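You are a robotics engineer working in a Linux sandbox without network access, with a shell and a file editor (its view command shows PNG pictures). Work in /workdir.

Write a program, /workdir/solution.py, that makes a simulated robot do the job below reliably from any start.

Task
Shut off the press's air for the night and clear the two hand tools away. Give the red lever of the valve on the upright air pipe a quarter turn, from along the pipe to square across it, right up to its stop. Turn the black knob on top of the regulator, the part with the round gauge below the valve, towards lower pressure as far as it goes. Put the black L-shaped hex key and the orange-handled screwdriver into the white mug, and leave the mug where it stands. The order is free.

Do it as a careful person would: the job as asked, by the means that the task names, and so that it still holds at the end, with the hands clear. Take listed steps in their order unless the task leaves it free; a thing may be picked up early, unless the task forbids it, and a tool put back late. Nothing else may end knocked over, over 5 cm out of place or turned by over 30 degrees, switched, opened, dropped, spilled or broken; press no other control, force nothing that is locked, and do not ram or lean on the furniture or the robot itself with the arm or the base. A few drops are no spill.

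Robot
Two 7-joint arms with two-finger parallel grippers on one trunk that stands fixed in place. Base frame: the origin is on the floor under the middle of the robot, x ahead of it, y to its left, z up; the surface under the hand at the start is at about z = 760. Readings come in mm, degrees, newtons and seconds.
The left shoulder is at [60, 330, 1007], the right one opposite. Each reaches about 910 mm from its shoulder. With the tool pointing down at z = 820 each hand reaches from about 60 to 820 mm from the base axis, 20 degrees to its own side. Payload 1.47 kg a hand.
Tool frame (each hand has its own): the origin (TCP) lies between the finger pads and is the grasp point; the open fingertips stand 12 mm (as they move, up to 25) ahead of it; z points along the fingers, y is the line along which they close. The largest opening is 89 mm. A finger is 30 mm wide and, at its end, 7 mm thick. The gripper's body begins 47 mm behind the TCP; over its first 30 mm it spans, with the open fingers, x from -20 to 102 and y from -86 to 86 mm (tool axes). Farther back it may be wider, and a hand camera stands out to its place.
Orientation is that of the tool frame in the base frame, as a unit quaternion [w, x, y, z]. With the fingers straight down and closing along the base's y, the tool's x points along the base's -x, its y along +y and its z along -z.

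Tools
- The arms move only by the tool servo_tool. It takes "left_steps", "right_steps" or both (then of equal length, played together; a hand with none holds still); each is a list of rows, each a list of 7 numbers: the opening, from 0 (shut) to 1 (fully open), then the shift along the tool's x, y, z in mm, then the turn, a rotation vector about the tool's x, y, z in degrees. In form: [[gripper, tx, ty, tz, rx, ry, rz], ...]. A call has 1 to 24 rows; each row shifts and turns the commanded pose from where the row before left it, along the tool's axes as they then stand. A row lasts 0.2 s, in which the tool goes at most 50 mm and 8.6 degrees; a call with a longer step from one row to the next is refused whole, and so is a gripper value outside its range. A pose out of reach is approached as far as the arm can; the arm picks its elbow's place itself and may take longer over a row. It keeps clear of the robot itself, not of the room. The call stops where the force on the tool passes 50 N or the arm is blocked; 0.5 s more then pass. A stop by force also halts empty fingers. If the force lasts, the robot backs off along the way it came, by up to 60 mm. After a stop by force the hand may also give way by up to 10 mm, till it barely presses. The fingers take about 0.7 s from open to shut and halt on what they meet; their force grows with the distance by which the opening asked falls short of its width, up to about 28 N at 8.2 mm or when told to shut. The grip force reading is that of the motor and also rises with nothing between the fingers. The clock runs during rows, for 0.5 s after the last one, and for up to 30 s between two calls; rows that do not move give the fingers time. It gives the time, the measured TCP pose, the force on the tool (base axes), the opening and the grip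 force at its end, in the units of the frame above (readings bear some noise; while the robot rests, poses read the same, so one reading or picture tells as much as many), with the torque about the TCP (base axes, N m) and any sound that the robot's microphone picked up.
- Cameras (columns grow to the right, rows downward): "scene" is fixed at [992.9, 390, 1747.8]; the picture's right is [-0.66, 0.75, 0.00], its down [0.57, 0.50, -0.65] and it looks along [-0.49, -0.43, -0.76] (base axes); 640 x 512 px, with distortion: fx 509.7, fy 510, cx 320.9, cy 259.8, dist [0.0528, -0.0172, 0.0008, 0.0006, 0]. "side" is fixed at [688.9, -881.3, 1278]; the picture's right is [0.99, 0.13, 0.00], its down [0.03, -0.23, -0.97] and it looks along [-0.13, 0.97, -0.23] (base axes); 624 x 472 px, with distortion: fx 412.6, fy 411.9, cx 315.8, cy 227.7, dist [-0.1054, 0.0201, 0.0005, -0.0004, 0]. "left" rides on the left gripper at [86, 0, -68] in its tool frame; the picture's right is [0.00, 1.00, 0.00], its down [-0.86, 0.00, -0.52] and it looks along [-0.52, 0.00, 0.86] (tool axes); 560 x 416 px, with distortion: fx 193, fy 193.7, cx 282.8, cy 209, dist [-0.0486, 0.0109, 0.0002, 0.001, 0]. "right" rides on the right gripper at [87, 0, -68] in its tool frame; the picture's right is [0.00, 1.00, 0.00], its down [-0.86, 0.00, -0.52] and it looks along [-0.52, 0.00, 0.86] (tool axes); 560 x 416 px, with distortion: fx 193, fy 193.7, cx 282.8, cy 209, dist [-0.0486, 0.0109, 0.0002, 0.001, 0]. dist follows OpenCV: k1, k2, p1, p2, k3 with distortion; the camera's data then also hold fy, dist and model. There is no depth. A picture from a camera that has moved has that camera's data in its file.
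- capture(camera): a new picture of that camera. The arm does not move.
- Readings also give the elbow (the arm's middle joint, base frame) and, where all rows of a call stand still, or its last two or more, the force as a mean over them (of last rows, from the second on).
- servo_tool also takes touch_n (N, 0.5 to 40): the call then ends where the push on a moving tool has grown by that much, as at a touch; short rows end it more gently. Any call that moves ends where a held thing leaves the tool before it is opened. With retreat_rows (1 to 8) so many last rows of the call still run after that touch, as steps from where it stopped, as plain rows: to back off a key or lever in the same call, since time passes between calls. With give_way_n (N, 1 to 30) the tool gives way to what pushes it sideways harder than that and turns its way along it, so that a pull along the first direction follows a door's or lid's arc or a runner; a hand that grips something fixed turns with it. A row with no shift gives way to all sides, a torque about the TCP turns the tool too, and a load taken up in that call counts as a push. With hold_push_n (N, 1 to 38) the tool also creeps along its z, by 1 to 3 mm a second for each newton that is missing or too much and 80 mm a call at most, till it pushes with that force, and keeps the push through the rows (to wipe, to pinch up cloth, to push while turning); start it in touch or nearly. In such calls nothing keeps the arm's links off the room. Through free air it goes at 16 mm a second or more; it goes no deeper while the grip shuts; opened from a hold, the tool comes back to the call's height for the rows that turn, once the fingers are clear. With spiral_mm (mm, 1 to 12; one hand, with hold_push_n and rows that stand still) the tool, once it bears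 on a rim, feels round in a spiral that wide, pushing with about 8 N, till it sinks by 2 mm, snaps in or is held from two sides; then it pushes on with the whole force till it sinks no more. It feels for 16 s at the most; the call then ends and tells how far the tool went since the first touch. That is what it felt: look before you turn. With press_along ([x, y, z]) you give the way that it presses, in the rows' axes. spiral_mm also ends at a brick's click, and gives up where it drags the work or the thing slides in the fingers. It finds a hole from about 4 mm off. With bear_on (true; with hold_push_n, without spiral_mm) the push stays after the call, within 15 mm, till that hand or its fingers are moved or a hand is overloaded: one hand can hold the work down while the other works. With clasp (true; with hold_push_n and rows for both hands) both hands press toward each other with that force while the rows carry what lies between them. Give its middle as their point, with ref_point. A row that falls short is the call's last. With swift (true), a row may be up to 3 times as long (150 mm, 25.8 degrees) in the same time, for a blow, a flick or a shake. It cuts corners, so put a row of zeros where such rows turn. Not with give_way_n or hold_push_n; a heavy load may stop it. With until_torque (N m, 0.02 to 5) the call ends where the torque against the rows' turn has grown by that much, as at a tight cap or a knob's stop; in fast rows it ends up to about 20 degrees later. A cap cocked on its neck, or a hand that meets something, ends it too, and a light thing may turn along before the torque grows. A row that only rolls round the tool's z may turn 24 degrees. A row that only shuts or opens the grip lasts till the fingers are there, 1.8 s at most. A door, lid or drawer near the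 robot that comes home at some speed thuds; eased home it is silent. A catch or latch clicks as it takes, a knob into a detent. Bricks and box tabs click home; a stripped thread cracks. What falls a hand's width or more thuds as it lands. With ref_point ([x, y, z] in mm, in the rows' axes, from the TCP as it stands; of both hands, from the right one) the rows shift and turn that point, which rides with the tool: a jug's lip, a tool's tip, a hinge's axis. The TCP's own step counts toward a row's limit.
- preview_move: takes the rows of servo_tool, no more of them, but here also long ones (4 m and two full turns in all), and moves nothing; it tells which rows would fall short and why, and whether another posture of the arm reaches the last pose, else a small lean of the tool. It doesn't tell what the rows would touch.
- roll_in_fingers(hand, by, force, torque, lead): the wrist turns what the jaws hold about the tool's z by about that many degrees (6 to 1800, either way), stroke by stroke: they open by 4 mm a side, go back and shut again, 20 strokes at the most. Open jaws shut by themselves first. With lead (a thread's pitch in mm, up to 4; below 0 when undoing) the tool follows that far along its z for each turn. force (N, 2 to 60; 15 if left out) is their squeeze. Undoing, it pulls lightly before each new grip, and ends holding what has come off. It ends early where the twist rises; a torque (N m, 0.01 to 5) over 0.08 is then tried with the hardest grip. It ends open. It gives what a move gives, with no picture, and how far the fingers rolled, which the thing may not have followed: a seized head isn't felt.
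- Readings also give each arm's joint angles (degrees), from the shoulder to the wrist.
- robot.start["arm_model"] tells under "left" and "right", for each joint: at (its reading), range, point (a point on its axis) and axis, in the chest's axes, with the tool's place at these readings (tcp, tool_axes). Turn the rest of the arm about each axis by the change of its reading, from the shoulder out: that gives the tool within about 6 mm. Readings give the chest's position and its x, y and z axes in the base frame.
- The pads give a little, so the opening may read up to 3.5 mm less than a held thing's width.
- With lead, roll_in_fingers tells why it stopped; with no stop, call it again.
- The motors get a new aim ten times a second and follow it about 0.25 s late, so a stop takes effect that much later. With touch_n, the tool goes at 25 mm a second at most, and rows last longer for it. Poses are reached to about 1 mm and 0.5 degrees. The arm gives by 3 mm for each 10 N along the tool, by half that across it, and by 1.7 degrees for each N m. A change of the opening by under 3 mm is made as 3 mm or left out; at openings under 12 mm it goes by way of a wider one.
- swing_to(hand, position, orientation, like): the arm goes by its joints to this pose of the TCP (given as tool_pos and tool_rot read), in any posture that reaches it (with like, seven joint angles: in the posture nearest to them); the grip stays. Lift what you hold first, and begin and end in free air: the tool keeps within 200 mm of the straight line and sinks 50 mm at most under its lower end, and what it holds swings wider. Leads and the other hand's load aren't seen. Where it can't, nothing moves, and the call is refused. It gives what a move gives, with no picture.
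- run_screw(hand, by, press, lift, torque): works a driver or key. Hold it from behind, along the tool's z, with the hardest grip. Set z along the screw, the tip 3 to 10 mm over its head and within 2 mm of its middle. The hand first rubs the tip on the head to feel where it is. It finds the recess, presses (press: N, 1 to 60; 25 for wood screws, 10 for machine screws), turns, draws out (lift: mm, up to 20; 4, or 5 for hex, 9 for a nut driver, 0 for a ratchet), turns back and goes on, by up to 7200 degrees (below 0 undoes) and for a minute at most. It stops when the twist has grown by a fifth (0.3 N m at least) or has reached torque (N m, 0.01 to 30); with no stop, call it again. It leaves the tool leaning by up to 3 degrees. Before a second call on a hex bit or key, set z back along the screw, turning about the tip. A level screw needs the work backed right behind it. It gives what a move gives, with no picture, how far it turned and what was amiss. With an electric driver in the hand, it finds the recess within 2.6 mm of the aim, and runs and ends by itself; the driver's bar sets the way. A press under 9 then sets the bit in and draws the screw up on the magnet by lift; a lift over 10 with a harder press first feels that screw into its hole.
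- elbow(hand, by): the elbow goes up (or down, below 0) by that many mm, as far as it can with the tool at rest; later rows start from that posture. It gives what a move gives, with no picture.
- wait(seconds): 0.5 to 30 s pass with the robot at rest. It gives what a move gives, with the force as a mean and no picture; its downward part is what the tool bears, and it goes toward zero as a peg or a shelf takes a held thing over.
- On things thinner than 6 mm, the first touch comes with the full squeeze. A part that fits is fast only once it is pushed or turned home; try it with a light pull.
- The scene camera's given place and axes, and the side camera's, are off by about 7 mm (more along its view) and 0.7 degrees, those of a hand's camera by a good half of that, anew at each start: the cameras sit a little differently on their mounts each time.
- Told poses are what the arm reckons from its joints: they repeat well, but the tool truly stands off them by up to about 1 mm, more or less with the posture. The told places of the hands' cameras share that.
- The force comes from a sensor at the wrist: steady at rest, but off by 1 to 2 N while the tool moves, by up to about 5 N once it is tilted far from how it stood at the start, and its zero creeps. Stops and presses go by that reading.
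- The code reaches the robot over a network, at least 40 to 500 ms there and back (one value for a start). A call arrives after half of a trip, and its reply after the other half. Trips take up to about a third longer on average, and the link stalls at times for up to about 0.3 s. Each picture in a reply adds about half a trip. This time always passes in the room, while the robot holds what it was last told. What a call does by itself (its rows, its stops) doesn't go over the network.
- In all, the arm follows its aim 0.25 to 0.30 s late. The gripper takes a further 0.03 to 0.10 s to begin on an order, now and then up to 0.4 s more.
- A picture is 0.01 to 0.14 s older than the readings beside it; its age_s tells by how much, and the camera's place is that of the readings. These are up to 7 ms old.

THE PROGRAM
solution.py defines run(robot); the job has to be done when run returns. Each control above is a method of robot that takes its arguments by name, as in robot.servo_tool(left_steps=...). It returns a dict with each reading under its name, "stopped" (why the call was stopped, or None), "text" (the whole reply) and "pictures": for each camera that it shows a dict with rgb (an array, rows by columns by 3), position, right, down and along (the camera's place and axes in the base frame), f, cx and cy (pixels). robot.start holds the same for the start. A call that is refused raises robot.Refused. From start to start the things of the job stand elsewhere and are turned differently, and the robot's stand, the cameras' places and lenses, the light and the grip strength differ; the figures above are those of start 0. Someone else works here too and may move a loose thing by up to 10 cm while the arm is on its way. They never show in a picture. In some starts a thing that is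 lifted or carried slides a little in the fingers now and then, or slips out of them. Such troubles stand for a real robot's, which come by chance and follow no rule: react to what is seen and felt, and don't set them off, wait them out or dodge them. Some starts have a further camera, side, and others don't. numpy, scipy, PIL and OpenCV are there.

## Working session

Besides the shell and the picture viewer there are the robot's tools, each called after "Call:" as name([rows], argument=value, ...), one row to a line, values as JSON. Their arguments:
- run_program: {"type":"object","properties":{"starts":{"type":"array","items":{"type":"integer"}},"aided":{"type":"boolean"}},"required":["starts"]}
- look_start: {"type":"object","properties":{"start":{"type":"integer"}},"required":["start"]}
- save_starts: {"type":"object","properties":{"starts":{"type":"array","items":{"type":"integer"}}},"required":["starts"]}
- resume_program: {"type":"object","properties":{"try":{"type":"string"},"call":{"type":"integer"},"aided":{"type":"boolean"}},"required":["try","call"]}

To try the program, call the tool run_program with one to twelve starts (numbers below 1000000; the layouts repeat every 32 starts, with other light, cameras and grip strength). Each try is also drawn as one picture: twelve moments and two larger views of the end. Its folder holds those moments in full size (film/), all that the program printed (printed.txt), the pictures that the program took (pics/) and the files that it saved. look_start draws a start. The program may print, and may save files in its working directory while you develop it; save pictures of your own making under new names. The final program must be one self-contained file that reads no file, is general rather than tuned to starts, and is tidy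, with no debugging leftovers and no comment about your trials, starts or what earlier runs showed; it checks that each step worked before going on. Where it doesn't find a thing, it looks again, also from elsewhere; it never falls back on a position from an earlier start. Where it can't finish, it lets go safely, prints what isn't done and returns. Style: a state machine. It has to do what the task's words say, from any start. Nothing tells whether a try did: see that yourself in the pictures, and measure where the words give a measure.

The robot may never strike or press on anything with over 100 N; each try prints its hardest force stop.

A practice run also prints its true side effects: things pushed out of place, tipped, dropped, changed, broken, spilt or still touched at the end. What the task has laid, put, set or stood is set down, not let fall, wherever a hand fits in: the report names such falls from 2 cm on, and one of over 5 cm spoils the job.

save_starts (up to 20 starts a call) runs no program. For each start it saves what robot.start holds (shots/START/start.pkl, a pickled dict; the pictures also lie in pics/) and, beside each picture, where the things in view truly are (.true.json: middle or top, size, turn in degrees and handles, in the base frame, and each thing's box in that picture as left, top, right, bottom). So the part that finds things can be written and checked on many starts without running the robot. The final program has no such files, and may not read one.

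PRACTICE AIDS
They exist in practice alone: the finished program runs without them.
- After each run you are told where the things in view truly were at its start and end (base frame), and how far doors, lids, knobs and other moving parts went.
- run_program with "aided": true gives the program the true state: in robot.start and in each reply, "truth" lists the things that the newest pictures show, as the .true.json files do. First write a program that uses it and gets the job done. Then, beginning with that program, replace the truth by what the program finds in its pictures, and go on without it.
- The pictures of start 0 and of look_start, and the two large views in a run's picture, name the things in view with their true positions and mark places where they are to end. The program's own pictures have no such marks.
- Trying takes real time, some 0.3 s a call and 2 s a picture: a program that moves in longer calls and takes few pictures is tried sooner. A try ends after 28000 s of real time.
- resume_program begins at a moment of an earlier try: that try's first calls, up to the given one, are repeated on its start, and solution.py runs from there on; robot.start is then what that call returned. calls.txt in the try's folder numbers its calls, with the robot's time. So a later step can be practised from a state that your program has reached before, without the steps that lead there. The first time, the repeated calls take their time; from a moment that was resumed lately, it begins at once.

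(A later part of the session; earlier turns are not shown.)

```bash
cd /workdir && cat src/a_head.py src/b_arm.py src/c_world.py src/d_plan.py
```

```text
"""Shut off the press's air and put the hex key and the screwdriver into the mug.

Lengths are in mm and angles in degrees, in the base frame unless said otherwise.
A pose is a pair (point, rotation matrix).
"""
import itertools
from collections import Counter
from dataclasses import dataclass, field, replace

import cv2
import numpy as np
from scipy import ndimage
from scipy.spatial.transform import Rotation

X, Y, Z = np.eye(3)
HANDS = ("left", "right")
BENCH = 760.0            # height of the bench top
WIDEST = 89.0            # largest opening of the fingers

# The air fitting, in its own frame: origin on the floor under the pipe, x from the
# lever towards the pipe, y away from the regulator.
PIVOT = np.array([-29.0, 0.0, 1125.0])
SLEEVE = (32.0, 101.0)   # the lever's red sleeve, from the pivot
SLEEVE_HALF = (4.0, 9.0)
KNOB = np.array([0.0, -95.0, 956.0])
KNOB_RADIUS, KNOB_HEIGHT, KNOB_TRAVEL = 16.5, 30.0, 320.0
DIAL = np.array([-42.0, -95.0, 931.0])
DIAL_RADIUS = 21.5
NEEDLE_AT_ZERO = 132.0   # from straight up, towards y
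BENCH_FRONT, BENCH_SIDE = -635.0, 153.0

MUG_INNER, MUG_OUTER = 36.0, 39.5
MUG_FLOOR, MUG_RIM = BENCH + 8, BENCH + 95


class Setback(Exception):
    """A step did not work out; the state machine decides what to try next."""


# ---------------------------------------------------------------- geometry

def unit(v):
    v = np.asarray(v, float)
    return v / np.maximum(np.linalg.norm(v, axis=-1, keepdims=True), 1e-12)


def turn(axis, degrees):
    return Rotation.from_rotvec(unit(axis) * np.radians(degrees)).as_matrix()


def heading(degrees):
    angle = np.radians(degrees)
    return np.stack([np.cos(angle), np.sin(angle), np.zeros_like(angle)], -1)


def bearing(v):
    return np.degrees(np.arctan2(v[1], v[0]))


def span(a, b):
    """The distance between points, seen from above."""
    return np.linalg.norm(a[..., :2] - b[..., :2], axis=-1)


def wrap(degrees):
    return (degrees + 180) % 360 - 180


def axes(z, x):
    """The rotation with this z axis, and its x axis as near to x as can be."""
    z = unit(z)
    x = unit(x - z * (x @ z))
    return np.column_stack([x, np.cross(z, x), z])


def aimed(yaw, pitch):
    """The tool pointing towards yaw and down by pitch, with its camera on top."""
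    return turn(Z, yaw) @ turn(Y, pitch) @ axes(X, Z)


def rotvec(R):
    return Rotation.from_matrix(R).as_rotvec()


def into(pose, points):
    return (np.asarray(points, float) - pose[0]) @ pose[1]


def out_of(pose, points):
    return np.asarray(points, float) @ pose[1].T + pose[0]


def shifted(pose, by):
    return pose[0] + by, pose[1]


def backed(pose, by):
    return shifted(pose, -by * pose[1][:, 2])


def chain(first, last, count):
    return np.linspace(np.array(first, float), np.array(last, float), count)


# ---------------------------------------------------------------- the robot's shape

# Balls that wrap the left arm stretched upward: link, place from the shoulder, radius.
LINK_BALLS = np.array([
    (1, 0, -78, 0, 52), (1, 0, -78, 55, 50), (1, 0, -75, 110, 52), (1, 0, -35, 130, 50),
    (1, 0, 0, 150, 48), (1, 0, 0, 195, 48), (2, 0, 0, 230, 47), (2, 25, -15, 270, 50),
    (2, 52, -28, 293, 52), (3, 52, 30, 293, 48), (3, 52, 70, 293, 47), (3, 15, 65, 340, 47),
    (3, -25, 45, 375, 47), (3, -25, 0, 385, 50), (3, -25, 0, 430, 47), (4, -25, 0, 475, 47),
    (4, -25, 25, 515, 38), (4, -25, 55, 555, 33), (4, -25, 65, 595, 32), (4, -25, 55, 635, 42),
    (5, -25, -15, 635, 47), (5, -25, 20, 635, 45), (5, -65, -10, 640, 50), (5, -101, 0, 620, 42),
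    (5, -101, 0, 665, 45), (5, -101, 0, 705, 40)], float)
UPPER_ARM = int(np.sum(LINK_BALLS[:, 0] <= 2))
PALM_BALLS = np.array(
    [(x, y, -53, 8) for x in (-15, 15) for y in (-42, -21, 0, 21, 42)]
    + [(0, y, -69, 25) for y in (-28, 0, 28)]
    + [(0, y, -97, 31) for y in (-22, 22)] + [(0, y, -126, 37) for y in (-14, 14)]
    + [(0, 0, -155, 40), (-42, 0, -99, 28), (58, 0, -105, 14), (90, 0, -80, 25)], float)
CAMERA_AT = np.array([86.5, 0.0, -68.0])
CAMERA_TILT = 31.2


def tip_reach(width):
    """How far the fingertips stand ahead of the TCP; they swing on a parallel linkage."""
    return np.sqrt(55.0 ** 2 - (width / 2 - 9) ** 2) - 30.0


def finger_balls(width):
    tip, inner = tip_reach(width), width / 2
    one = [(x, inner + 3.5, tip - 3.5, 3.5) for x in (-11.5, 0, 11.5)]
    one += [(x, inner + 6, tip - back, 6) for x in (-9, 9) for back in (14, 24, 34)]
    one += [(x, inner + 10, tip - 46, 11) for x in (-4, 4)]
    one += chain((0, inner + 20, tip - 48, 8), (0, 47 + 0.35 * width, -40 - 0.3 * width, 8), 3).tolist()
    one = np.array(one)
    return np.vstack([one, one * (1, -1, 1, 1)])


def tip_corners(width):
    return np.array([(x, y, tip_reach(width)) for x in (-15, 15) for y in (-width / 2 - 7, width / 2 + 7)])


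class Arm:
    """Kinematics of one arm, for many postures at once."""

    def __init__(self, start, hand):
        model = start["arm_model"][hand]
        chest = (np.array(start["chest position"]), np.array(start["chest axes"]).T)
        self.limits = np.array(model["range"], float)
        self.mirror = 1.0 if hand == "left" else -1.0
        self._describe(out_of(chest, model["point"]), unit(model["axis"]) @ chest[1].T,
                       out_of(chest, model["tcp"]), chest[1] @ np.array(model["tool_axes"]).T)
        tcp, R, points, lines, _ = self.forward(-np.array([model["at"]]))
        self._describe(points[0], lines[0], tcp[0], Rotation.from_matrix(R[0]).as_matrix())
        self.shoulder = self.points[0]
        self.link_points = self.shoulder + LINK_BALLS[:, 1:4] * (1, self.mirror, 1)
        self.parked = np.array([-35.0, -25.0, 0.0, 80.0, 0.0, 122.0, 0.0])

    def _describe(self, points, lines, tcp, R):
        self.points, self.lines, self.tcp, self.tool = points, lines, tcp, R
        self.skew = np.array([np.cross(np.eye(3), line) for line in lines])

    def forward(self, q):
        """The tool's pose, each joint's place and axis, and each link's displacement."""
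        sin, cos = np.sin(np.radians(q))[..., None, None], np.cos(np.radians(q))[..., None, None]
        R, t = np.broadcast_to(np.eye(3), (len(q), 3, 3)), np.zeros((len(q), 3))
        points, lines, links = [], [], []
        for i, (point, line, skew) in enumerate(zip(self.points, self.lines, self.skew)):
            points.append(R @ point + t)
            lines.append(R @ line)
            R = R @ (np.eye(3) + sin[:, i] * skew + (1 - cos[:, i]) * (skew @ skew))
            t = points[-1] - R @ point
            links.append((t, R))
        return R @ self.tcp + t, R @ self.tool, np.stack(points, 1), np.stack(lines, 1), links

    def pose(self, q):
        tcp, R = self.forward(np.array([q], float))[:2]
        return tcp[0], R[0]

    def settle(self, q, points, turns, rounds, damping):
        """Least joint motion towards the poses, as the servo does it; also what is still missing."""
        for left in range(rounds, -1, -1):
            tcp, R, places, lines, _ = self.forward(q)
            E = turns @ R.transpose(0, 2, 1)
            sine = np.stack([E[:, 2, 1] - E[:, 1, 2], E[:, 0, 2] - E[:, 2, 0], E[:, 1, 0] - E[:, 0, 1]], 1) / 2
            angle = np.arctan2(np.linalg.norm(sine, axis=1), (np.trace(E, axis1=1, axis2=2) - 1) / 2)
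            error = np.hstack([(points - tcp) / 200, unit(sine) * angle[:, None]])
            if not left:
                return q, 200 * np.linalg.norm(error, axis=1)
            Jt = np.concatenate([np.cross(lines, tcp[:, None] - places) / 200, lines], 2)
            J = Jt.transpose(0, 2, 1)
            step = (Jt @ np.linalg.solve(J @ Jt + damping * np.eye(6), error[..., None]))[..., 0]
            step *= np.minimum(1, 0.5 / (np.abs(step).max(1, keepdims=True) + 1e-9))
            q = np.clip(q + np.degrees(step), self.limits[:, 0], self.limits[:, 1])

    def reaches(self, points, turns):
        """Whether the wrist can be near enough to the shoulder for these poses."""
        offset = points - 247 * turns[..., 2] - self.shoulder
        along = (offset * turns[..., 2]).sum(-1)
        return np.hypot(along, np.sqrt((offset ** 2).sum(-1) - along ** 2) - 76) < 650

    def easy(self, q):
        """Whether the postures keep away from the joints' ends and from the stretched elbow."""
        low = np.maximum(self.limits[:, 0] + 14, (-161, -100, -161, 27, -161, -80, -161))
        high = np.minimum(self.limits[:, 1] - 14, (161, 100, 161, 158, 161, 150, 161))
        return np.all((q >= low) & (q <= high), axis=-1)

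    def guesses(self, points, rng):
        """Random elbow-up postures that face the points."""
        count = len(points)
        offset = points - self.shoulder
        swivel = rng.normal(0, 30, count)
        facing = -self.mirror * np.degrees(np.arctan2(offset[:, 1], offset[:, 0]))
        return np.column_stack([facing - swivel, rng.uniform(5, 55, count), swivel, rng.uniform(60, 110, count),
                                rng.uniform(-130, 130, count), rng.uniform(-40, 90, count),
                                rng.uniform(-130, 130, count)])

    def balls(self, q, in_tool):
        """Centres of the balls of the links, followed by those that ride with the tool."""
        tcp, R, _, _, links = self.forward(q)
        centres = [links[int(k)][1] @ point + links[int(k)][0] for k, point in zip(LINK_BALLS[:, 0], self.link_points)]
        return np.concatenate([np.stack(centres, 1), in_tool @ R.transpose(0, 2, 1) + tcp[:, None]], 1)

    def apart(self, a, b):
        """The farthest that any part from the elbow on lies from itself in two postures."""
        centres = self.balls(np.array([a, b], float), PALM_BALLS[:, :3])[:, UPPER_ARM:]
        return np.linalg.norm(centres[0] - centres[1], axis=1).max()


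# ---------------------------------------------------------------- things and obstacles

@dataclass
class HandTool:
    """A tool's shape in its own frame; x runs towards the end that goes into the mug first."""
    name: str
    balls: np.ndarray        # centre and radius of balls that wrap it
    height: float            # of its origin over the bench as it lies
    droop: float             # of its x axis as it lies
    foot: np.ndarray         # middle of the end that goes in first
    thickness: float         # where it is held
    opening: float           # of the fingers before they take it
    release: float           # of the fingers to let it go
    tip_clearance: float     # of the fingers over the bench as they take it


KEY = HandTool("hex key", np.vstack([chain((-45, 0, 0, 2.8), (45, 0, 0, 2.8), 13),
                                     chain((45, 8, 0, 2.8), (45, 31, 0, 2.8), 4)]),
               2.5, 0.0, np.array([47.5, 8.0, 0.0]), 5.0, 24.0, 13.0, 0.0)
DRIVER = HandTool("screwdriver", np.vstack([chain((86, 0, 0, 17), (53, 0, 0, 16.5), 4),
                                            chain((38, 0, 0, 15), (9, 0, 0, 12), 3),
                                            chain((-8, 0, 0, 3), (-99, 0, 0, 3), 10)]),
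                  11.0, -4.2, np.array([102.0, 0.0, 0.0]), 25.0, 44.0, 42.0, 1.5)
SHAFT = replace(DRIVER, thickness=6.0, opening=26.0, release=26.0, tip_clearance=0.0)
RAISED_KEY = replace(KEY, opening=20.0, tip_clearance=3.0)
TOOLS = {tool.name: tool for tool in (KEY, DRIVER)}
PROPPED = 6.0                        # the least slope of a key that the fingers can reach round
KEY_BEND, KEY_PROP = 45.0, -8.0      # along the key: its short arm, and where it is laid on the screwdriver's shaft


def lying(tool, x, y, yaw, flipped=False):
    return np.array([x, y, BENCH + tool.height]), turn(Z, yaw) @ turn(Y, tool.droop) @ turn(X, 180 * flipped)


def tilted(key, degrees):
    """The key with its long arm raised about the short one."""
    bend, R = out_of(key, KEY_BEND * X), turn(np.cross(Z, key[1][:, 0]), degrees) @ key[1]
    return bend - KEY_BEND * R[:, 0], R


def crossing(key, driver):
    """How far along the key and along the screwdriver their axes cross, seen from above."""
    lines = np.column_stack([key[1][:2, 0], -driver[1][:2, 0]])
    return np.linalg.lstsq(lines, (driver[0] - key[0])[:2], rcond=None)[0]


def propped_slope(driver, along_key, along_driver):
    """The slope of a key whose long arm lies on the screwdriver's shaft."""
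    rise = out_of(driver, along_driver * X)[2] + 5.5 - BENCH - KEY.height
    return np.degrees(np.arcsin(rise / (KEY_BEND - along_key)))


def load_of(tool, pose):
    return np.column_stack([out_of(pose, tool.balls[:, :3]), tool.balls[:, 3]])


def slope(key):
    return np.degrees(np.arcsin(-key[1][2, 0]))


def standing(x, y, yaw):
    return np.array([x, y, 0.0]), turn(Z, yaw)


def box(pose, low, high):
    middle, half = (np.array(high) + low) / 2, (np.array(high) - low) / 2

    def distance(points):
        over = np.abs(into(pose, points) - middle) - half
        return np.linalg.norm(np.maximum(over, 0), axis=-1) + np.minimum(over.max(-1), 0)
    return distance


def tube(centre, outer, bottom, top, inner=None):
    inner = -outer if inner is None else inner

    def distance(points):
        radius = np.hypot(points[..., 0] - centre[0], points[..., 1] - centre[1])
        aside = np.maximum(radius - outer, inner - radius)
        beyond = np.maximum(points[..., 2] - top, bottom - points[..., 2])
        return np.hypot(np.maximum(aside, 0), np.maximum(beyond, 0)) + np.minimum(np.maximum(aside, beyond), 0)
    return distance


def heap(centres, radii):
    def distance(points):
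        square = (points ** 2).sum(-1)[..., None] - 2 * points @ centres.T + (centres ** 2).sum(-1)
        return (np.sqrt(np.maximum(square, 0)) - radii).min(-1)
    return distance


def lever_pose(fitting, angle):
    """The lever's frame: origin at the pivot, z along the lever."""
    return out_of(fitting, PIVOT), fitting[1] @ turn(-X, angle)


def fixed_equipment(fitting):
    """The air fitting and the equipment that it serves, by name."""
    def at(x, y):
        return out_of(fitting, (x, y, 0))
    bends = [(0, -125, 933), (-4, -172, 921), (-15, -198, 881), (-31, -224, 842), (-38, -256, 821), (-38, -300, 812)]
    hose = np.vstack([chain(a, b, 5) for a, b in zip(bends, bends[1:])])
    return [("pipe", tube(at(0, 0), 12.5, 920, 3000)),
            ("pipe", tube(at(0, 0), 20, 1088, 1160)),
            ("pipe", box(fitting, (-13, -75, 920), (13, 0, 946))),
            ("stand", box(fitting, (-33, -33, BENCH), (33, 33, BENCH + 7))),
            ("stand", box(fitting, (10, -20, BENCH), (24, 20, 1055))),
            ("stand", box(fitting, (-18, -21, 975), (24, 21, 995))),
            ("regulator", box(fitting, (-44, -118, 908), (23, -72, KNOB[2]))),
            ("regulator", tube(at(*KNOB[:2]), 18, 835, 910)),
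            ("knob", tube(at(*KNOB[:2]), KNOB_RADIUS, KNOB[2], KNOB[2] + KNOB_HEIGHT)),
            ("hose", heap(out_of(fitting, hose), 8.0)),
            ("press", box(fitting, (-72, -1400, 798), (15, -299, 836))),
            ("press", box(fitting, (-85, -1400, BENCH), (60, -375, 836))),
            ("press", box(fitting, (-65, -1400, BENCH), (15, -465, 885))),
            ("rods", box(fitting, (-245, -1100, BENCH), (-70, -376, 800))),
            ("rods", box(fitting, (-372, -1100, BENCH), (-245, -432, 800)))]


@dataclass
class World:
    """What has been seen so far."""
    fitting: tuple = None
    lever: float = 0.0
    mug: tuple = None                                # x towards its handle
    on_bench: dict = field(default_factory=dict)     # a tool's name: its pose
    in_mug: dict = field(default_factory=dict)       # a tool's name: where its foot and its top are from the mug's axis

    def obstacles(self):
        robot = standing(0, 0, 0)
        found = [("bench", lambda points: points[..., 2] - BENCH),
                 ("robot", tube((-30, 0), 55, 0, 1600)),
                 ("robot", box(robot, (-130, -170, 1470), (70, 170, 1700))),
                 ("robot", tube((60, 330), 62, 0, 1060)), ("robot", tube((60, -330), 62, 0, 1060))]
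        if self.fitting is None:
            found.append(("unseen", lambda points: 640 - points[..., 0]))
        else:
            found += fixed_equipment(self.fitting)
            found.append(("lever", box(lever_pose(self.fitting, self.lever), (-4, -9, -12), (4, 9, SLEEVE[1]))))
        if self.mug is None:
            found.append(("unseen", lambda points: points[..., 2] - MUG_RIM - 30))
        else:
            found.append(("mug", tube(self.mug[0], MUG_OUTER, BENCH, MUG_RIM, MUG_INNER)))
            found.append(("mug", box(self.mug, (MUG_OUTER, -14, BENCH + 20), (78, 14, MUG_RIM - 8))))
            if DRIVER.name in self.in_mug:
                found.append(("mug", tube(self.mug[0], 85, MUG_RIM, MUG_RIM + 115)))
        for name, pose in self.on_bench.items():
            balls = load_of(TOOLS[name], pose)
            found.append((name, heap(balls[:, :3], balls[:, 3] + 5)))
        return found


# ---------------------------------------------------------------- planning

@dataclass
class Option:
    """One way to do a piece of work: the tool's poses, joined by straight moves."""
    poses: list
    cost: float = 0.0
    load: np.ndarray = None      # balls of what is carried, in the tool's frame
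    detail: object = None


@dataclass
class Leg:
    """What holds on the way to a pose."""
    width: float                 # of the fingers
    touches: tuple = ()          # what the fingers and their load may touch
    loaded: bool = False
    slack: float = 0.0           # taken off the usual clearances


@dataclass
class Work:
    """Options that share their legs."""
    options: list
    legs: list
    hardest: int = 0             # the pose that is hardest to reach


@dataclass
class Route:
    hand: str
    option: Option
    joints: np.ndarray           # the posture at each pose
    cost: float


class Planner:
    LINK_GAP, PALM_GAP, FINGER_GAP, SWING_GAP = 16.0, 7.0, 3.0, 22.0

    def __init__(self, start, world):
        self.arms = {hand: Arm(start, hand) for hand in HANDS}
        self.world = world
        self.whim = 0.0          # random cost given to each option, so that a failed way is not tried for ever
        self.rng = np.random.default_rng(1)

    def surroundings(self, hand, other_joints):
        other = self.arms[HANDS[hand == "left"]]
        in_tool = np.vstack([PALM_BALLS[-11:], (0, 55, -35, 40), (0, -55, -35, 40), (0, 0, -5, 40)])
        centres = other.balls(np.array([other_joints], float), in_tool[:, :3])[0]
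        radii = np.r_[LINK_BALLS[:, 4], in_tool[:, 3]] + 15
        return self.world.obstacles() + [("other arm", heap(centres, radii))]

    def room(self, hand, q, width, obstacles, touches=(), load=None, gap=None):
        """For each posture, by how much the nearest part keeps more than its clearance."""
        parts = [PALM_BALLS, finger_balls(width), np.zeros((0, 4)) if load is None else load]
        in_tool = np.vstack(parts)
        centres = self.arms[hand].balls(q, in_tool[:, :3])
        gaps = np.repeat([self.LINK_GAP, self.PALM_GAP, self.FINGER_GAP, self.FINGER_GAP],
                         [len(LINK_BALLS)] + [len(part) for part in parts])
        radii = np.r_[LINK_BALLS[:, 4], in_tool[:, 3]] + (gaps if gap is None else gap)
        least = np.full(len(q), np.inf)
        for name, distance in obstacles:
            some = slice(UPPER_ARM if name == "robot" else 0,
                         len(LINK_BALLS) + len(PALM_BALLS) if name in touches else None)
            least = np.minimum(least, (distance(centres[:, some]) - radii[some]).min(1))
        return least

    def trace(self, arm, q, first, last):
        """The postures that straight moves lead through, and which of the moves can be made."""
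        shift = last[0] - first[0]
        spin = rotvec(first[1].transpose(0, 2, 1) @ last[1])
        count = int(np.ceil(max(1, np.linalg.norm(shift, axis=1).max() / 22,
                                np.degrees(np.linalg.norm(spin, axis=1).max()) / 8)))
        postures, fine = [q], np.ones(len(q), bool)
        for part in np.arange(1, count + 1) / count:
            q, missing = arm.settle(q, first[0] + part * shift,
                                    first[1] @ Rotation.from_rotvec(part * spin).as_matrix(), 3, 1e-4)
            fine &= (missing < 1) & arm.easy(q) & (np.abs(q - postures[-1]).max(1) < 28)
            postures.append(q)
        return np.stack(postures, 1), fine

    def routes(self, hand, work, joints, from_here, tries):
        """The options that the arm can follow, cheapest first, with the postures of each leg."""
        arm, count = self.arms[hand], len(work.legs)
        points = np.reshape([[pose[0] for pose in option.poses] for option in work.options], (-1, count, 3))
        turns = np.reshape([[pose[1] for pose in option.poses] for option in work.options], (-1, count, 3, 3))
        which = np.flatnonzero(arm.reaches(points, turns).all(1))
        if not len(which):
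            return
        if from_here:
            q = np.tile(joints, (len(which), 1))
            order = [(k - 1, k) for k in range(count)]
            tcp, R = arm.pose(joints)
            points = np.concatenate([points, np.broadcast_to(tcp, (len(points), 1, 3))], 1)
            turns = np.concatenate([turns, np.broadcast_to(R, (len(points), 1, 3, 3))], 1)
            reached, legs = {-1: q}, {}
        else:
            which = np.repeat(which, tries)
            goal = points[which, work.hardest], turns[which, work.hardest]
            q, _ = arm.settle(arm.guesses(goal[0], self.rng), *goal, 22, 2e-2)
            q, missing = arm.settle(q, *goal, 8, 1e-4)
            fine = (missing < 0.5) & arm.easy(q)
            which, reached, legs = which[fine], {work.hardest: q[fine]}, {}
            order = [(k + 1, k) for k in range(work.hardest - 1, -1, -1)]
            order += [(k - 1, k) for k in range(work.hardest + 1, count)]
        for a, b in order:
            if not len(which):
                return
            leg, fine = self.trace(arm, reached[a], (points[which, a], turns[which, a]),
                                   (points[which, b], turns[which, b]))
            reached[b], legs[max(a, b)] = leg[:, -1], leg
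            which = which[fine]
            reached, legs = ({k: q[fine] for k, q in kept.items()} for kept in (reached, legs))
        if not len(which):
            return
        postures = np.stack([reached[k] for k in range(count)], 1)
        elbow = arm.forward(postures[:, work.hardest])[2][:, 3]
        cost = (np.array([option.cost + self.whim * self.rng.random() for option in work.options])[which]
                + sum(np.abs(np.diff(leg, axis=1)).max(2).sum(1) for leg in legs.values()) / 100
                + np.abs(postures[:, 0] - joints).max(1) / 150
                + np.maximum(0, 1250 - elbow[:, 2]) / 150
                + np.maximum(0, np.abs(postures[..., ::2]).max((1, 2)) - 120) / 30
                + np.maximum(0, 45 - postures[..., 3].min(1)) / 15)
        for i in np.argsort(cost):
            yield Route(hand, work.options[which[i]], postures[i], cost[i]), {k: leg[i] for k, leg in legs.items()}

    def plan(self, hand, work, joints, other_joints, from_here=False, tries=6, patience=1500):
        """The cheapest route that keeps clear of everything, or None."""
        obstacles = self.surroundings(hand, other_joints)
        best, cleared = None, 0
        for route, paths in itertools.islice(self.routes(hand, work, joints, from_here, tries), patience):
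            if best and (route.cost > best.cost or cleared > 12):
                break
            least = np.inf
            if not from_here:
                least = self.room(hand, route.joints[:1], work.legs[0].width, obstacles, gap=self.SWING_GAP)[0]
            for k in sorted(paths, key=lambda k: abs(k - work.hardest)):
                if least < 0:
                    break
                leg = work.legs[k]
                load = route.option.load if leg.loaded else None
                least = min(least, self.room(hand, paths[k], leg.width, obstacles, leg.touches, load).min() + leg.slack)
            if least >= 0:
                cleared += 1
                route.cost += max(0, 8 - least) / 8
                if best is None or route.cost < best.cost:
                    best = route
        return best

    def swing_path(self, hand, first, last, width, other_joints):
        """Postures to swing through from the first to the last, or None."""
        arm, obstacles = self.arms[hand], self.surroundings(hand, other_joints)
        least = min(0, self.room(hand, np.array([first, last]), width, obstacles, gap=self.SWING_GAP).min()) - 1

        def clear(a, b):
            q = chain(a, b, int(np.abs(b - a).max() / 3) + 2)
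            return all(self.room(hand, part, width, obstacles, gap=self.SWING_GAP).min() >= least
                       for part in (q[::6], q))

        if clear(first, last):
            return [last]
        vias = np.vstack([(first + last) / 2 + self.rng.normal(0, 22, (60, 7)),
                          first + self.rng.normal(0, 20, (50, 7)), last + self.rng.normal(0, 20, (50, 7)),
                          arm.parked + self.rng.normal(0, 30, (40, 7))])
        vias = vias[arm.easy(vias) & (self.room(hand, vias, width, obstacles, gap=2 * self.SWING_GAP) > 0)]
        vias = sorted(vias, key=lambda q: np.linalg.norm(q - first) + np.linalg.norm(q - last))
        leaving, arriving = [], []
        for via in vias:
            leaves, arrives = clear(first, via), clear(via, last)
            if leaves and arrives:
                return [via, last]
            leaving += [via] * leaves
            arriving += [via] * arrives
        for a, b in itertools.product(leaving[:12], arriving[:12]):
            if clear(a, b):
                return [a, b, last]
        return None
```

```bash
cd /workdir && cat src/e_ways.py src/f_body.py
```

```text
# ---------------------------------------------------------------- ways to do the work

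SHUT_FINGERS = np.vstack([chain((x, 7 * side, tip_reach(0)), (x, 12 * side, tip_reach(0) - 36), 37)
                          for x in (-15, 15) for side in (-1, 1)])


@dataclass
class Push:
    """How the shut fingers lie against the lever's trailing side; they roll with it and bear on its far end."""
    fitting: tuple
    radius: float
    attitude: np.ndarray     # of the tool at the lever's stop

    def pose(self, angle, gap=0.0):
        """The tool's pose, and how far the fingers reach past the lever's front face."""
        lever = lever_pose(self.fitting, angle)
        R = self.attitude @ turn(Z, 86 - angle)
        edges = SHUT_FINGERS @ R.T @ lever[1]
        x = 11 - edges[:, 0].max()
        beside = edges[np.abs(edges[:, 0] + x) <= SLEEVE_HALF[0] + 0.5]
        if not len(beside):
            beside = edges
        y = -SLEEVE_HALF[1] - gap - beside[:, 1].max()
        tips = edges[::37]
        reach = tips[tips[:, 1] > tips[:, 1].max() - 3, 0].max() + x + SLEEVE_HALF[0]
        return (out_of(lever, (x, y, self.radius - tips[:, 2].mean())), R), reach

    def angle(self, tcp):
        """How far the lever is turned when the fingers bear on it from there."""
        return min(np.arange(0, 105, 0.5), key=lambda angle: np.linalg.norm(self.pose(angle)[0][0] - tcp))


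def lever_work(fitting, angle):
    """Stand off, go in beside the lever, push it round, ease off, come out."""
    options = []
    for yaw, pitch, radius, roll in itertools.product(range(-30, 31, 10), (-12, 0, 12), (90, 76), (0, 90, -90)):
        push = Push(fitting, radius, fitting[1] @ aimed(yaw, pitch) @ turn(Z, roll))
        arc, reaches = zip(*(push.pose(a) for a in np.linspace(angle, 96, 7)))
        if min(reaches) > 9:
            first, last = push.pose(angle, 8)[0], push.pose(90, 8)[0]
            poses = [backed(first, 90), first, *arc[1:], last, backed(last, 90)]
            cost = (15 - min(reaches)) / 4 + (abs(yaw) + abs(pitch)) / 40 + (90 - radius) / 10 + (roll == 0)
            options.append(Option(poses, cost, detail=push))
    return Work(options, [Leg(0)] + [Leg(0, ("lever",), slack=2)] * 9, hardest=2)


KNOB_OPENING = 52.0


def knob_work(fitting):
    """Stand off, then go round the knob from the start of a stroke to its end."""
    centre = out_of(fitting, KNOB + 22.5 * Z)
    options = []
    for middle, stroke, pitch, ahead in itertools.product(range(-48, 49, 6), (54, 38, 24, 14), (12, 4, 20), (11, 16)):
        grips = [backed((centre, fitting[1] @ aimed(middle + part * stroke, pitch)), ahead) for part in (-0.5, 0, 0.5)]
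        cost = 80 / stroke + abs(pitch - 12) / 16 + (ahead - 11) / 5
        options.append(Option([backed(grips[0], 80), *grips], cost, detail=(stroke, ahead)))
    return Work(options, [Leg(KNOB_OPENING)] + [Leg(KNOB_OPENING, ("knob",), slack=2)] * 3, hardest=2)


def pinch(tool, point, along, pitch, roll=0.0, camera_behind=True):
    """The pose for taking a lying bar: the fingers aim at the point and lean along the bar by pitch."""
    along = unit(along * (1, 1, 0))
    R = turn(along, roll) @ turn(np.cross(along, Z), pitch) @ axes(-Z, -along if camera_behind else along)
    lowest = (np.vstack([tip_corners(tool.thickness), tip_corners(tool.opening)]) @ R.T)[:, 2].min()
    height = BENCH + tool.tip_clearance - lowest
    return point + R[:, 2] * (height - point[2]) / R[2, 2], R


def grips(tool, pose):
    """Grips by the end that stays on top in the mug, each with its cost."""
    along = pose[1][:, 0]
    if tool is KEY:
        return [(pinch(KEY, out_of(pose, (-42, 0, 0)), along, 0), 0)]
    if tool is RAISED_KEY:
        return [(pinch(tool, out_of(pose, (-38 + pitch / 8, 0, 0)), along, pitch, roll, behind),
                 abs(pitch) / 30 + abs(roll) / 15)
                for (pitch, behind), roll in itertools.product(
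                    ((0, True), (12, True), (-12, True), (24, False), (34, False)), (0, 12, -12))]
    return [(pinch(DRIVER, out_of(pose, (3 + pitch / 8, 0, 0)), along, pitch, roll, behind),
             abs(pitch) / 12 + abs(roll) / 5)
            for (pitch, behind), roll in itertools.product(
                ((0, True), (10, True), (-10, True), (0, False), (12, False), (22, False)), (0, 6, -6))]


def stances(tool, world):
    """Ways for a tool to stand in the mug: its yaw and lean, its foot's place and a cost.

    The key leans on the far wall and leaves the near half free; the handle goes down where there is most room.
    """
    floor = world.mug[0] + MUG_FLOOR * Z
    spots = np.array([(x, y, 0) for x in range(-18, 19, 2) for y in range(-18, 19, 2)])
    heights = chain((0, 0, 4), (0, 0, MUG_RIM - MUG_FLOOR), 8)
    for yaw, lean in itertools.product(range(0, 360, 20), (13, 19) if tool.name == KEY.name else (3, 9, 15)):
        if tool.name == KEY.name:
            yield yaw, lean, floor + (17 - lean) * heading(yaw) + 14 * Z, abs(lean - 13) / 12
            continue
        axis = spots[:, None] + heights + heights[:, 2:] * np.tan(np.radians(lean)) * heading(yaw)
        room = MUG_INNER - np.linalg.norm(axis[..., :2], axis=2).max(1)
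        for foot, top in world.in_mug.values():
            room = np.minimum(room, heap(chain(foot, top, 20), 2.5)(axis).min(1) + 2)
        for gap in (4, 12):
            yield yaw, lean, floor + spots[room.argmax()] + gap * Z, max(0, 27 - room.max()) / 3 + gap / 12


def placings(tool, held, stands):
    """The poses over the mug, in it and drawn back for a tool held at this pose in the hand, with their cost."""
    foot = out_of(held, tool.foot)
    upright = axes(-held[1][:, 0], Z).T
    for yaw, lean, spot, cost in stands:
        tip = turn(Z, yaw) @ turn(Y, lean)
        R = tip @ upright
        inside = (spot - R @ foot, R)
        way_in, way_out = (tip[:, 2], -R[:, 2]) if tool is DRIVER else (Z, unit(Z - R[:, 2]))
        yield [shifted(inside, (MUG_RIM + 24 - spot[2]) * way_in), inside, shifted(inside, 85 * way_out)], cost


def in_hand(grip, pose):
    return into(grip, pose[0]), grip[1].T @ pose[1]


def taking_legs(tool):
    on_bench = (tool.name, "bench") + (DRIVER.name,) * (tool is RAISED_KEY)
    return [Leg(tool.opening), Leg(tool.opening, on_bench, slack=2), Leg(tool.thickness, on_bench, True, 2)]


def pick_work(tool, pose, world):
    """Stand off, take the tool, lift it, and stand it in the mug."""
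    options, stands = [], list(stances(tool, world))
    for grip, cost in grips(tool, pose):
        held = in_hand(grip, pose)
        taking = [backed(grip, 80), grip, shifted(grip, 120 * Z)]
        options += [Option(taking + poses, cost + more, load_of(tool, held))
                    for poses, more in placings(tool, held, stands)]
    placing = [Leg(tool.thickness, (tool.name,), True), Leg(tool.thickness, (tool.name,), True, 2),
               Leg(tool.release, (tool.name,), slack=1)]
    return Work(options, taking_legs(tool) + placing, hardest=1)


def pinches(tool, pose, shoulder):
    """Grips that are good enough to slide a tool over the bench: the key anywhere, the screwdriver by its shaft."""
    if tool is KEY:
        part, spots = KEY, [((x, 0, 0), X) for x in (-32, -5, 21)] + [((45, 22, 0), Y)]
        twists = ((0, 0), (0, 20))
    else:
        part, spots = SHAFT, [((x, 0, 0), X) for x in (-30, -55, -75)]
        twists = ((0, 0), (12, 0), (22, 0), (0, 20), (12, 20), (12, 35), (22, 35))
    leans = {(pitch, side * roll, side * skew) for pitch, (roll, skew), side
             in itertools.product((0, 15, 28, 38, 48, 57), twists, (1, -1)) if pitch > 30 or not skew}
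    for (spot, line), way, (pitch, roll, skew) in itertools.product(spots, (1, -1), sorted(leans)):
        along = turn(Z, skew) @ pose[1] @ line * way
        if not pitch or along @ (pose[0] - shoulder) > 0:
            ahead = (15 / np.cos(np.radians(pitch)) - 5) * (pitch > 0)
            yield (pinch(part, out_of(pose, spot) + ahead * along, along, pitch, roll, camera_behind=False),
                   pitch / 30 + (roll / 12) ** 2 + (skew / 20) ** 2)


def way_clear(tool, world):
    """The shortest slide that takes a tool well clear of the other one without pushing that."""
    own = load_of(tool, world.on_bench[tool.name])
    for name, pose in world.on_bench.items():
        if name == tool.name:
            continue
        balls = load_of(TOOLS[name], pose)
        ways = heading(np.arange(0, 360, 15))[:, None] * np.arange(0, 120, 4)[:, None]
        gaps = (heap(balls[:, :3], balls[:, 3])(ways[:, :, None] + own[:, :3]) - own[:, 3]).min(2)
        gentle = np.minimum.accumulate(gaps, axis=1) >= min(gaps[0, 0], 5) - 1.5
        lengths = np.where(gentle & (gaps > 12), np.linalg.norm(ways, axis=2), np.inf)
        return ways[np.unravel_index(lengths.argmin(), lengths.shape)]
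    return np.zeros(3)


def sliding_legs(tool):
    """The legs for standing off, taking, parting from the other tool and carrying."""
    off, taking, carrying = taking_legs(tool)
    return off, taking, replace(carrying, touches=("bench", *TOOLS)), carrying


def fetch_work(tool, world, shoulder, lift):
    """Stand off, pinch the tool where it can be reached, take it to a handier place at that lift, come away."""
    pose, options = world.on_bench[tool.name], []
    places, clear = list(handy_places(tool, world, shoulder)), way_clear(tool, world)
    for grip, cost in pinches(tool, pose, shoulder):
        held = in_hand(grip, pose)
        for shift, more in places:
            there = shifted(grip, shift)
            poses = [backed(grip, 70), grip, shifted(grip, clear + Z), shifted(grip, clear + lift * Z),
                     shifted(there, lift * Z), there, shifted(backed(there, 50), 40 * Z)]
            options.append(Option(poses, cost + more, load_of(tool, held), shifted(pose, shift)))
    off, taking, parting, carrying = sliding_legs(KEY if tool is KEY else SHAFT)
    return Work(options, [off, taking, parting, carrying, carrying, carrying, taking], hardest=1)


def handy_places(tool, world, shoulder):
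    """Shifts that bring a tool well inside the free part of the bench, each with its cost."""
    point = out_of(world.on_bench[tool.name], (20 if tool is KEY else -20) * X)
    others = [pose[0] for name, pose in world.on_bench.items() if name != tool.name]
    for distance, yaw in itertools.product((110, 180, 260), range(0, 360, 24)):
        place = point + distance * heading(yaw)
        x, y, _ = into(world.fitting, place)
        reach, to_mug = span(place, shoulder), span(place, world.mug[0])
        if -480 < x < -90 and -280 < y < 30 and reach < max(590, span(point, shoulder) - 30):
            astray = max(0, to_mug - 330) + sum(max(0, span(place, there) - 200) for there in others)
            yield (distance * heading(yaw),
                   distance / 300 + max(0, reach - 520) / 40 + max(0, 220 - to_mug) / 30 + astray / 120)


LEANINGS = tuple(itertools.product((-42, -62), (90, -90, 75, -75, 105, -105)))


def leaning_key(driver, along, across, flipped):
    """The key with its short arm on the bench and its long arm on the screwdriver's shaft, there and at that angle."""
    yaw, rise = bearing(driver[1][:, 0]) + across, propped_slope(driver, KEY_PROP, along)
    middle = out_of(driver, along * X) + ((KEY_BEND - KEY_PROP) * np.cos(np.radians(rise)) - KEY_BEND) * heading(yaw)
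    return tilted(lying(KEY, *middle[:2], yaw, flipped), rise)


def propping_grips(key):
    return [pinch(KEY, out_of(key, 21 * X), key[1][:, 0], 0, camera_behind=behind) for behind in (True, False)]


def pinch_work(key):
    """Stand off and pinch the key as for propping it."""
    return Work([Option([backed(grip, 70), grip]) for grip in propping_grips(key)], taking_legs(KEY)[:2], hardest=1)


def prop_work(world, which, lift):
    """Stand off, pinch the key, bring it before the shaft, raise its long arm, lay that on the shaft, come away."""
    pose, options, clear = world.on_bench[KEY.name], [], way_clear(KEY, world)
    leaning = leaning_key(world.on_bench[DRIVER.name], *which, flipped=pose[1][2, 2] < 0)
    along = unit(leaning[1][:, 0] * (1, 1, 0))
    before = shifted(tilted(leaning, -slope(leaning)), (58 * along if lift < 20 else 0) + lift * Z)
    raised = shifted(tilted(leaning, 4), max(lift, 7) * Z)
    for grip in propping_grips(pose):
        hand = in_hand(pose, grip)
        keys = [shifted(pose, clear + Z), shifted(pose, clear + lift * Z), before,
                shifted(raised, 58 * along * (lift < 20)), raised, shifted(leaning, 2 * Z)]
        poses = [(out_of(key, hand[0]), key[1] @ hand[1]) for key in keys]
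        options.append(Option([backed(grip, 70), grip, *poses, backed(poses[-1], 70)],
                              np.linalg.norm(pose[0] - leaning[0]) / 300, load_of(KEY, in_hand(grip, pose)), leaning))
    off, taking, laying, carrying = sliding_legs(KEY)
    return Work(options, [off, taking, laying, carrying, carrying, carrying, laying, laying,
                          replace(laying, width=KEY.release, loaded=False)], hardest=1)


def look_work(target, distances, downs, yaws):
    """Poses from which the hand's camera looks at the target; the first of each list is liked best."""
    options = []
    for (i, distance), (j, down), yaw in itertools.product(enumerate(distances), enumerate(downs), yaws):
        R = aimed(yaw, down - CAMERA_TILT)
        camera = target - distance * aimed(yaw, down)[:, 2]
        options.append(Option([(camera - R @ CAMERA_AT, R)], (i + j) / 2 + abs(yaw - np.mean(yaws)) / 60))
    return Work(options, [Leg(WIDEST)])


# ---------------------------------------------------------------- moving

def other(hand):
    return HANDS[hand == "left"]


class Body:
    """The robot's moves and readings."""

    def __init__(self, robot, planner):
        self.robot, self.planner, self.reading = robot, planner, robot.start
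        self.aim = {hand: self.pose(hand) for hand in HANDS}
        self.asked = {hand: self.width(hand) for hand in HANDS}

    def pose(self, hand):
        w, x, y, z = self.reading[f"{hand}_tool_rot"]
        return np.array(self.reading[f"{hand}_tool_pos"], float), Rotation.from_quat([x, y, z, w]).as_matrix()

    def joints(self, hand):
        return np.array(self.reading[f"{hand}_joint angles"], float)

    def width(self, hand):
        return self.reading[f"{hand}_width"]

    def servo(self, hand, steps, **stops):
        """Play rows of shifts and turns; gives the reason why they were stopped, or None."""
        opening = float(np.clip(self.asked[hand] / WIDEST, 0, 1))
        rows = [[opening, *map(float, step)] for step in steps]
        try:
            self.reading = self.robot.servo_tool(**{f"{hand}_steps": rows}, **stops)
        except self.robot.Refused as refusal:
            raise Setback(f"a move was refused ({refusal})") from refusal
        if self.reading["stopped"]:
            self.aim[hand] = self.pose(hand)
        return self.reading["stopped"]

    def follow(self, hand, poses, pace=36.0, **stops):
        """Go straight from pose to pose, by pace mm a row at most; gives the reason of a stop, or None."""
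        steps, (point, R) = [], self.aim[hand]
        for goal in poses:
            shift, spin = goal[0] - point, rotvec(R.T @ goal[1])
            count = int(np.ceil(max(1, np.linalg.norm(shift) / pace, np.degrees(np.linalg.norm(spin)) * 5 / pace)))
            for _ in range(count):
                step = [*(shift @ R / count), *np.degrees(spin / count)]
                point, R = point + shift / count, R @ Rotation.from_rotvec(spin / count).as_matrix()
                steps.append((step, (point, R)))
        for first in range(0, len(steps), 24):
            part = steps[first:first + 24]
            self.aim[hand] = part[-1][1]
            stopped = self.servo(hand, [step for step, _ in part], **stops)
            if stopped:
                return stopped
        return None

    def go(self, hand, *poses, pace=36.0):
        """A move through free air, which has to arrive; what it misses by is made good once."""
        for way, tolerance in ((poses, 2.5), (poses[-1:], 7.0)):
            stopped = self.follow(hand, way, pace)
            if stopped:
                raise Setback(f"the {hand} hand was stopped on its way ({stopped})")
            point, R = self.pose(hand)
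            if max(np.linalg.norm(point - way[-1][0]), 120 * np.linalg.norm(rotvec(R.T @ way[-1][1]))) < tolerance:
                return
            self.aim[hand] = point, R
        raise Setback(f"the {hand} hand fell short")

    def grip(self, hand, width):
        """Set the fingers' opening; gives the opening that they come to."""
        if abs(width - self.asked[hand]) > 0.5 or abs(width - self.width(hand)) > 3:
            self.asked[hand] = width
            self.servo(hand, [np.zeros(6)])
        return self.width(hand)

    def swing(self, hand, goal):
        """Go by the joints to a posture, in short hops along a path that keeps clear of the room."""
        arm = self.planner.arms[hand]
        for _ in range(4):
            if arm.apart(self.joints(hand), goal) < 2:
                return
            path = self.planner.swing_path(hand, self.joints(hand), goal, self.width(hand), self.joints(other(hand)))
            if path and all(self.hop(hand, q) for q in self.hops(arm, self.joints(hand), path)):
                return
        raise Setback(f"the {hand} arm found no way to swing")

    def hops(self, arm, first, path):
        """Cut a path into short hops in which neither the tool dips nor a joint sinks much more than the tool."""
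        for last in path:
            tcp, _, places, _, _ = arm.forward(chain(first, last, 9))
            dip = tcp[[0, -1], 2].min() - tcp[:, 2].min()
            sinking = (places[0, :, 2] - places[-1, :, 2]).max() - max(0, tcp[0, 2] - tcp[-1, 2])
            if np.abs(last - first).max() > 50 or dip > 20 or sinking > 45:
                yield from self.hops(arm, first, [(first + last) / 2, last])
            else:
                yield last
            first = last

    def hop(self, hand, q):
        """One swing, or rows along the same path if it is refused; tells whether the arm came to that posture."""
        arm = self.planner.arms[hand]
        point, R = arm.pose(q)
        x, y, z, w = Rotation.from_matrix(R).as_quat().tolist()
        try:
            self.reading = self.robot.swing_to(hand=hand, position=point.tolist(), orientation=[w, x, y, z],
                                               like=q.tolist())
            self.aim[hand] = self.pose(hand) if self.reading["stopped"] else (point, R)
        except self.robot.Refused:
            self.follow(hand, [arm.pose(between) for between in chain(self.joints(hand), q, 7)[1:]])
        if self.reading["stopped"]:
            raise Setback(f"the {hand} arm was stopped in a swing ({self.reading['stopped']})")
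        return arm.apart(self.joints(hand), q) < 60

    def park(self, hand):
        arm = self.planner.arms[hand]
        if arm.apart(self.joints(hand), arm.parked) > 60:
            self.swing(hand, arm.parked)

    def best_route(self, work):
        """The cheapest route of either hand, with the other one parked; work may depend on the hand."""
        routes = [self.planner.plan(hand, work(hand) if callable(work) else work, self.joints(hand),
                                    self.planner.arms[other(hand)].parked) for hand in HANDS]
        return min(filter(None, routes), key=lambda route: route.cost, default=None)

    def begin(self, route, width):
        """Bring the route's hand to its first pose, and the other one out of the way."""
        self.park(other(route.hand))
        self.swing(route.hand, route.joints[0])
        self.grip(route.hand, width)

    def route_from_here(self, hand, work):
        return self.planner.plan(hand, work, self.joints(hand), self.joints(other(hand)), from_here=True)
```

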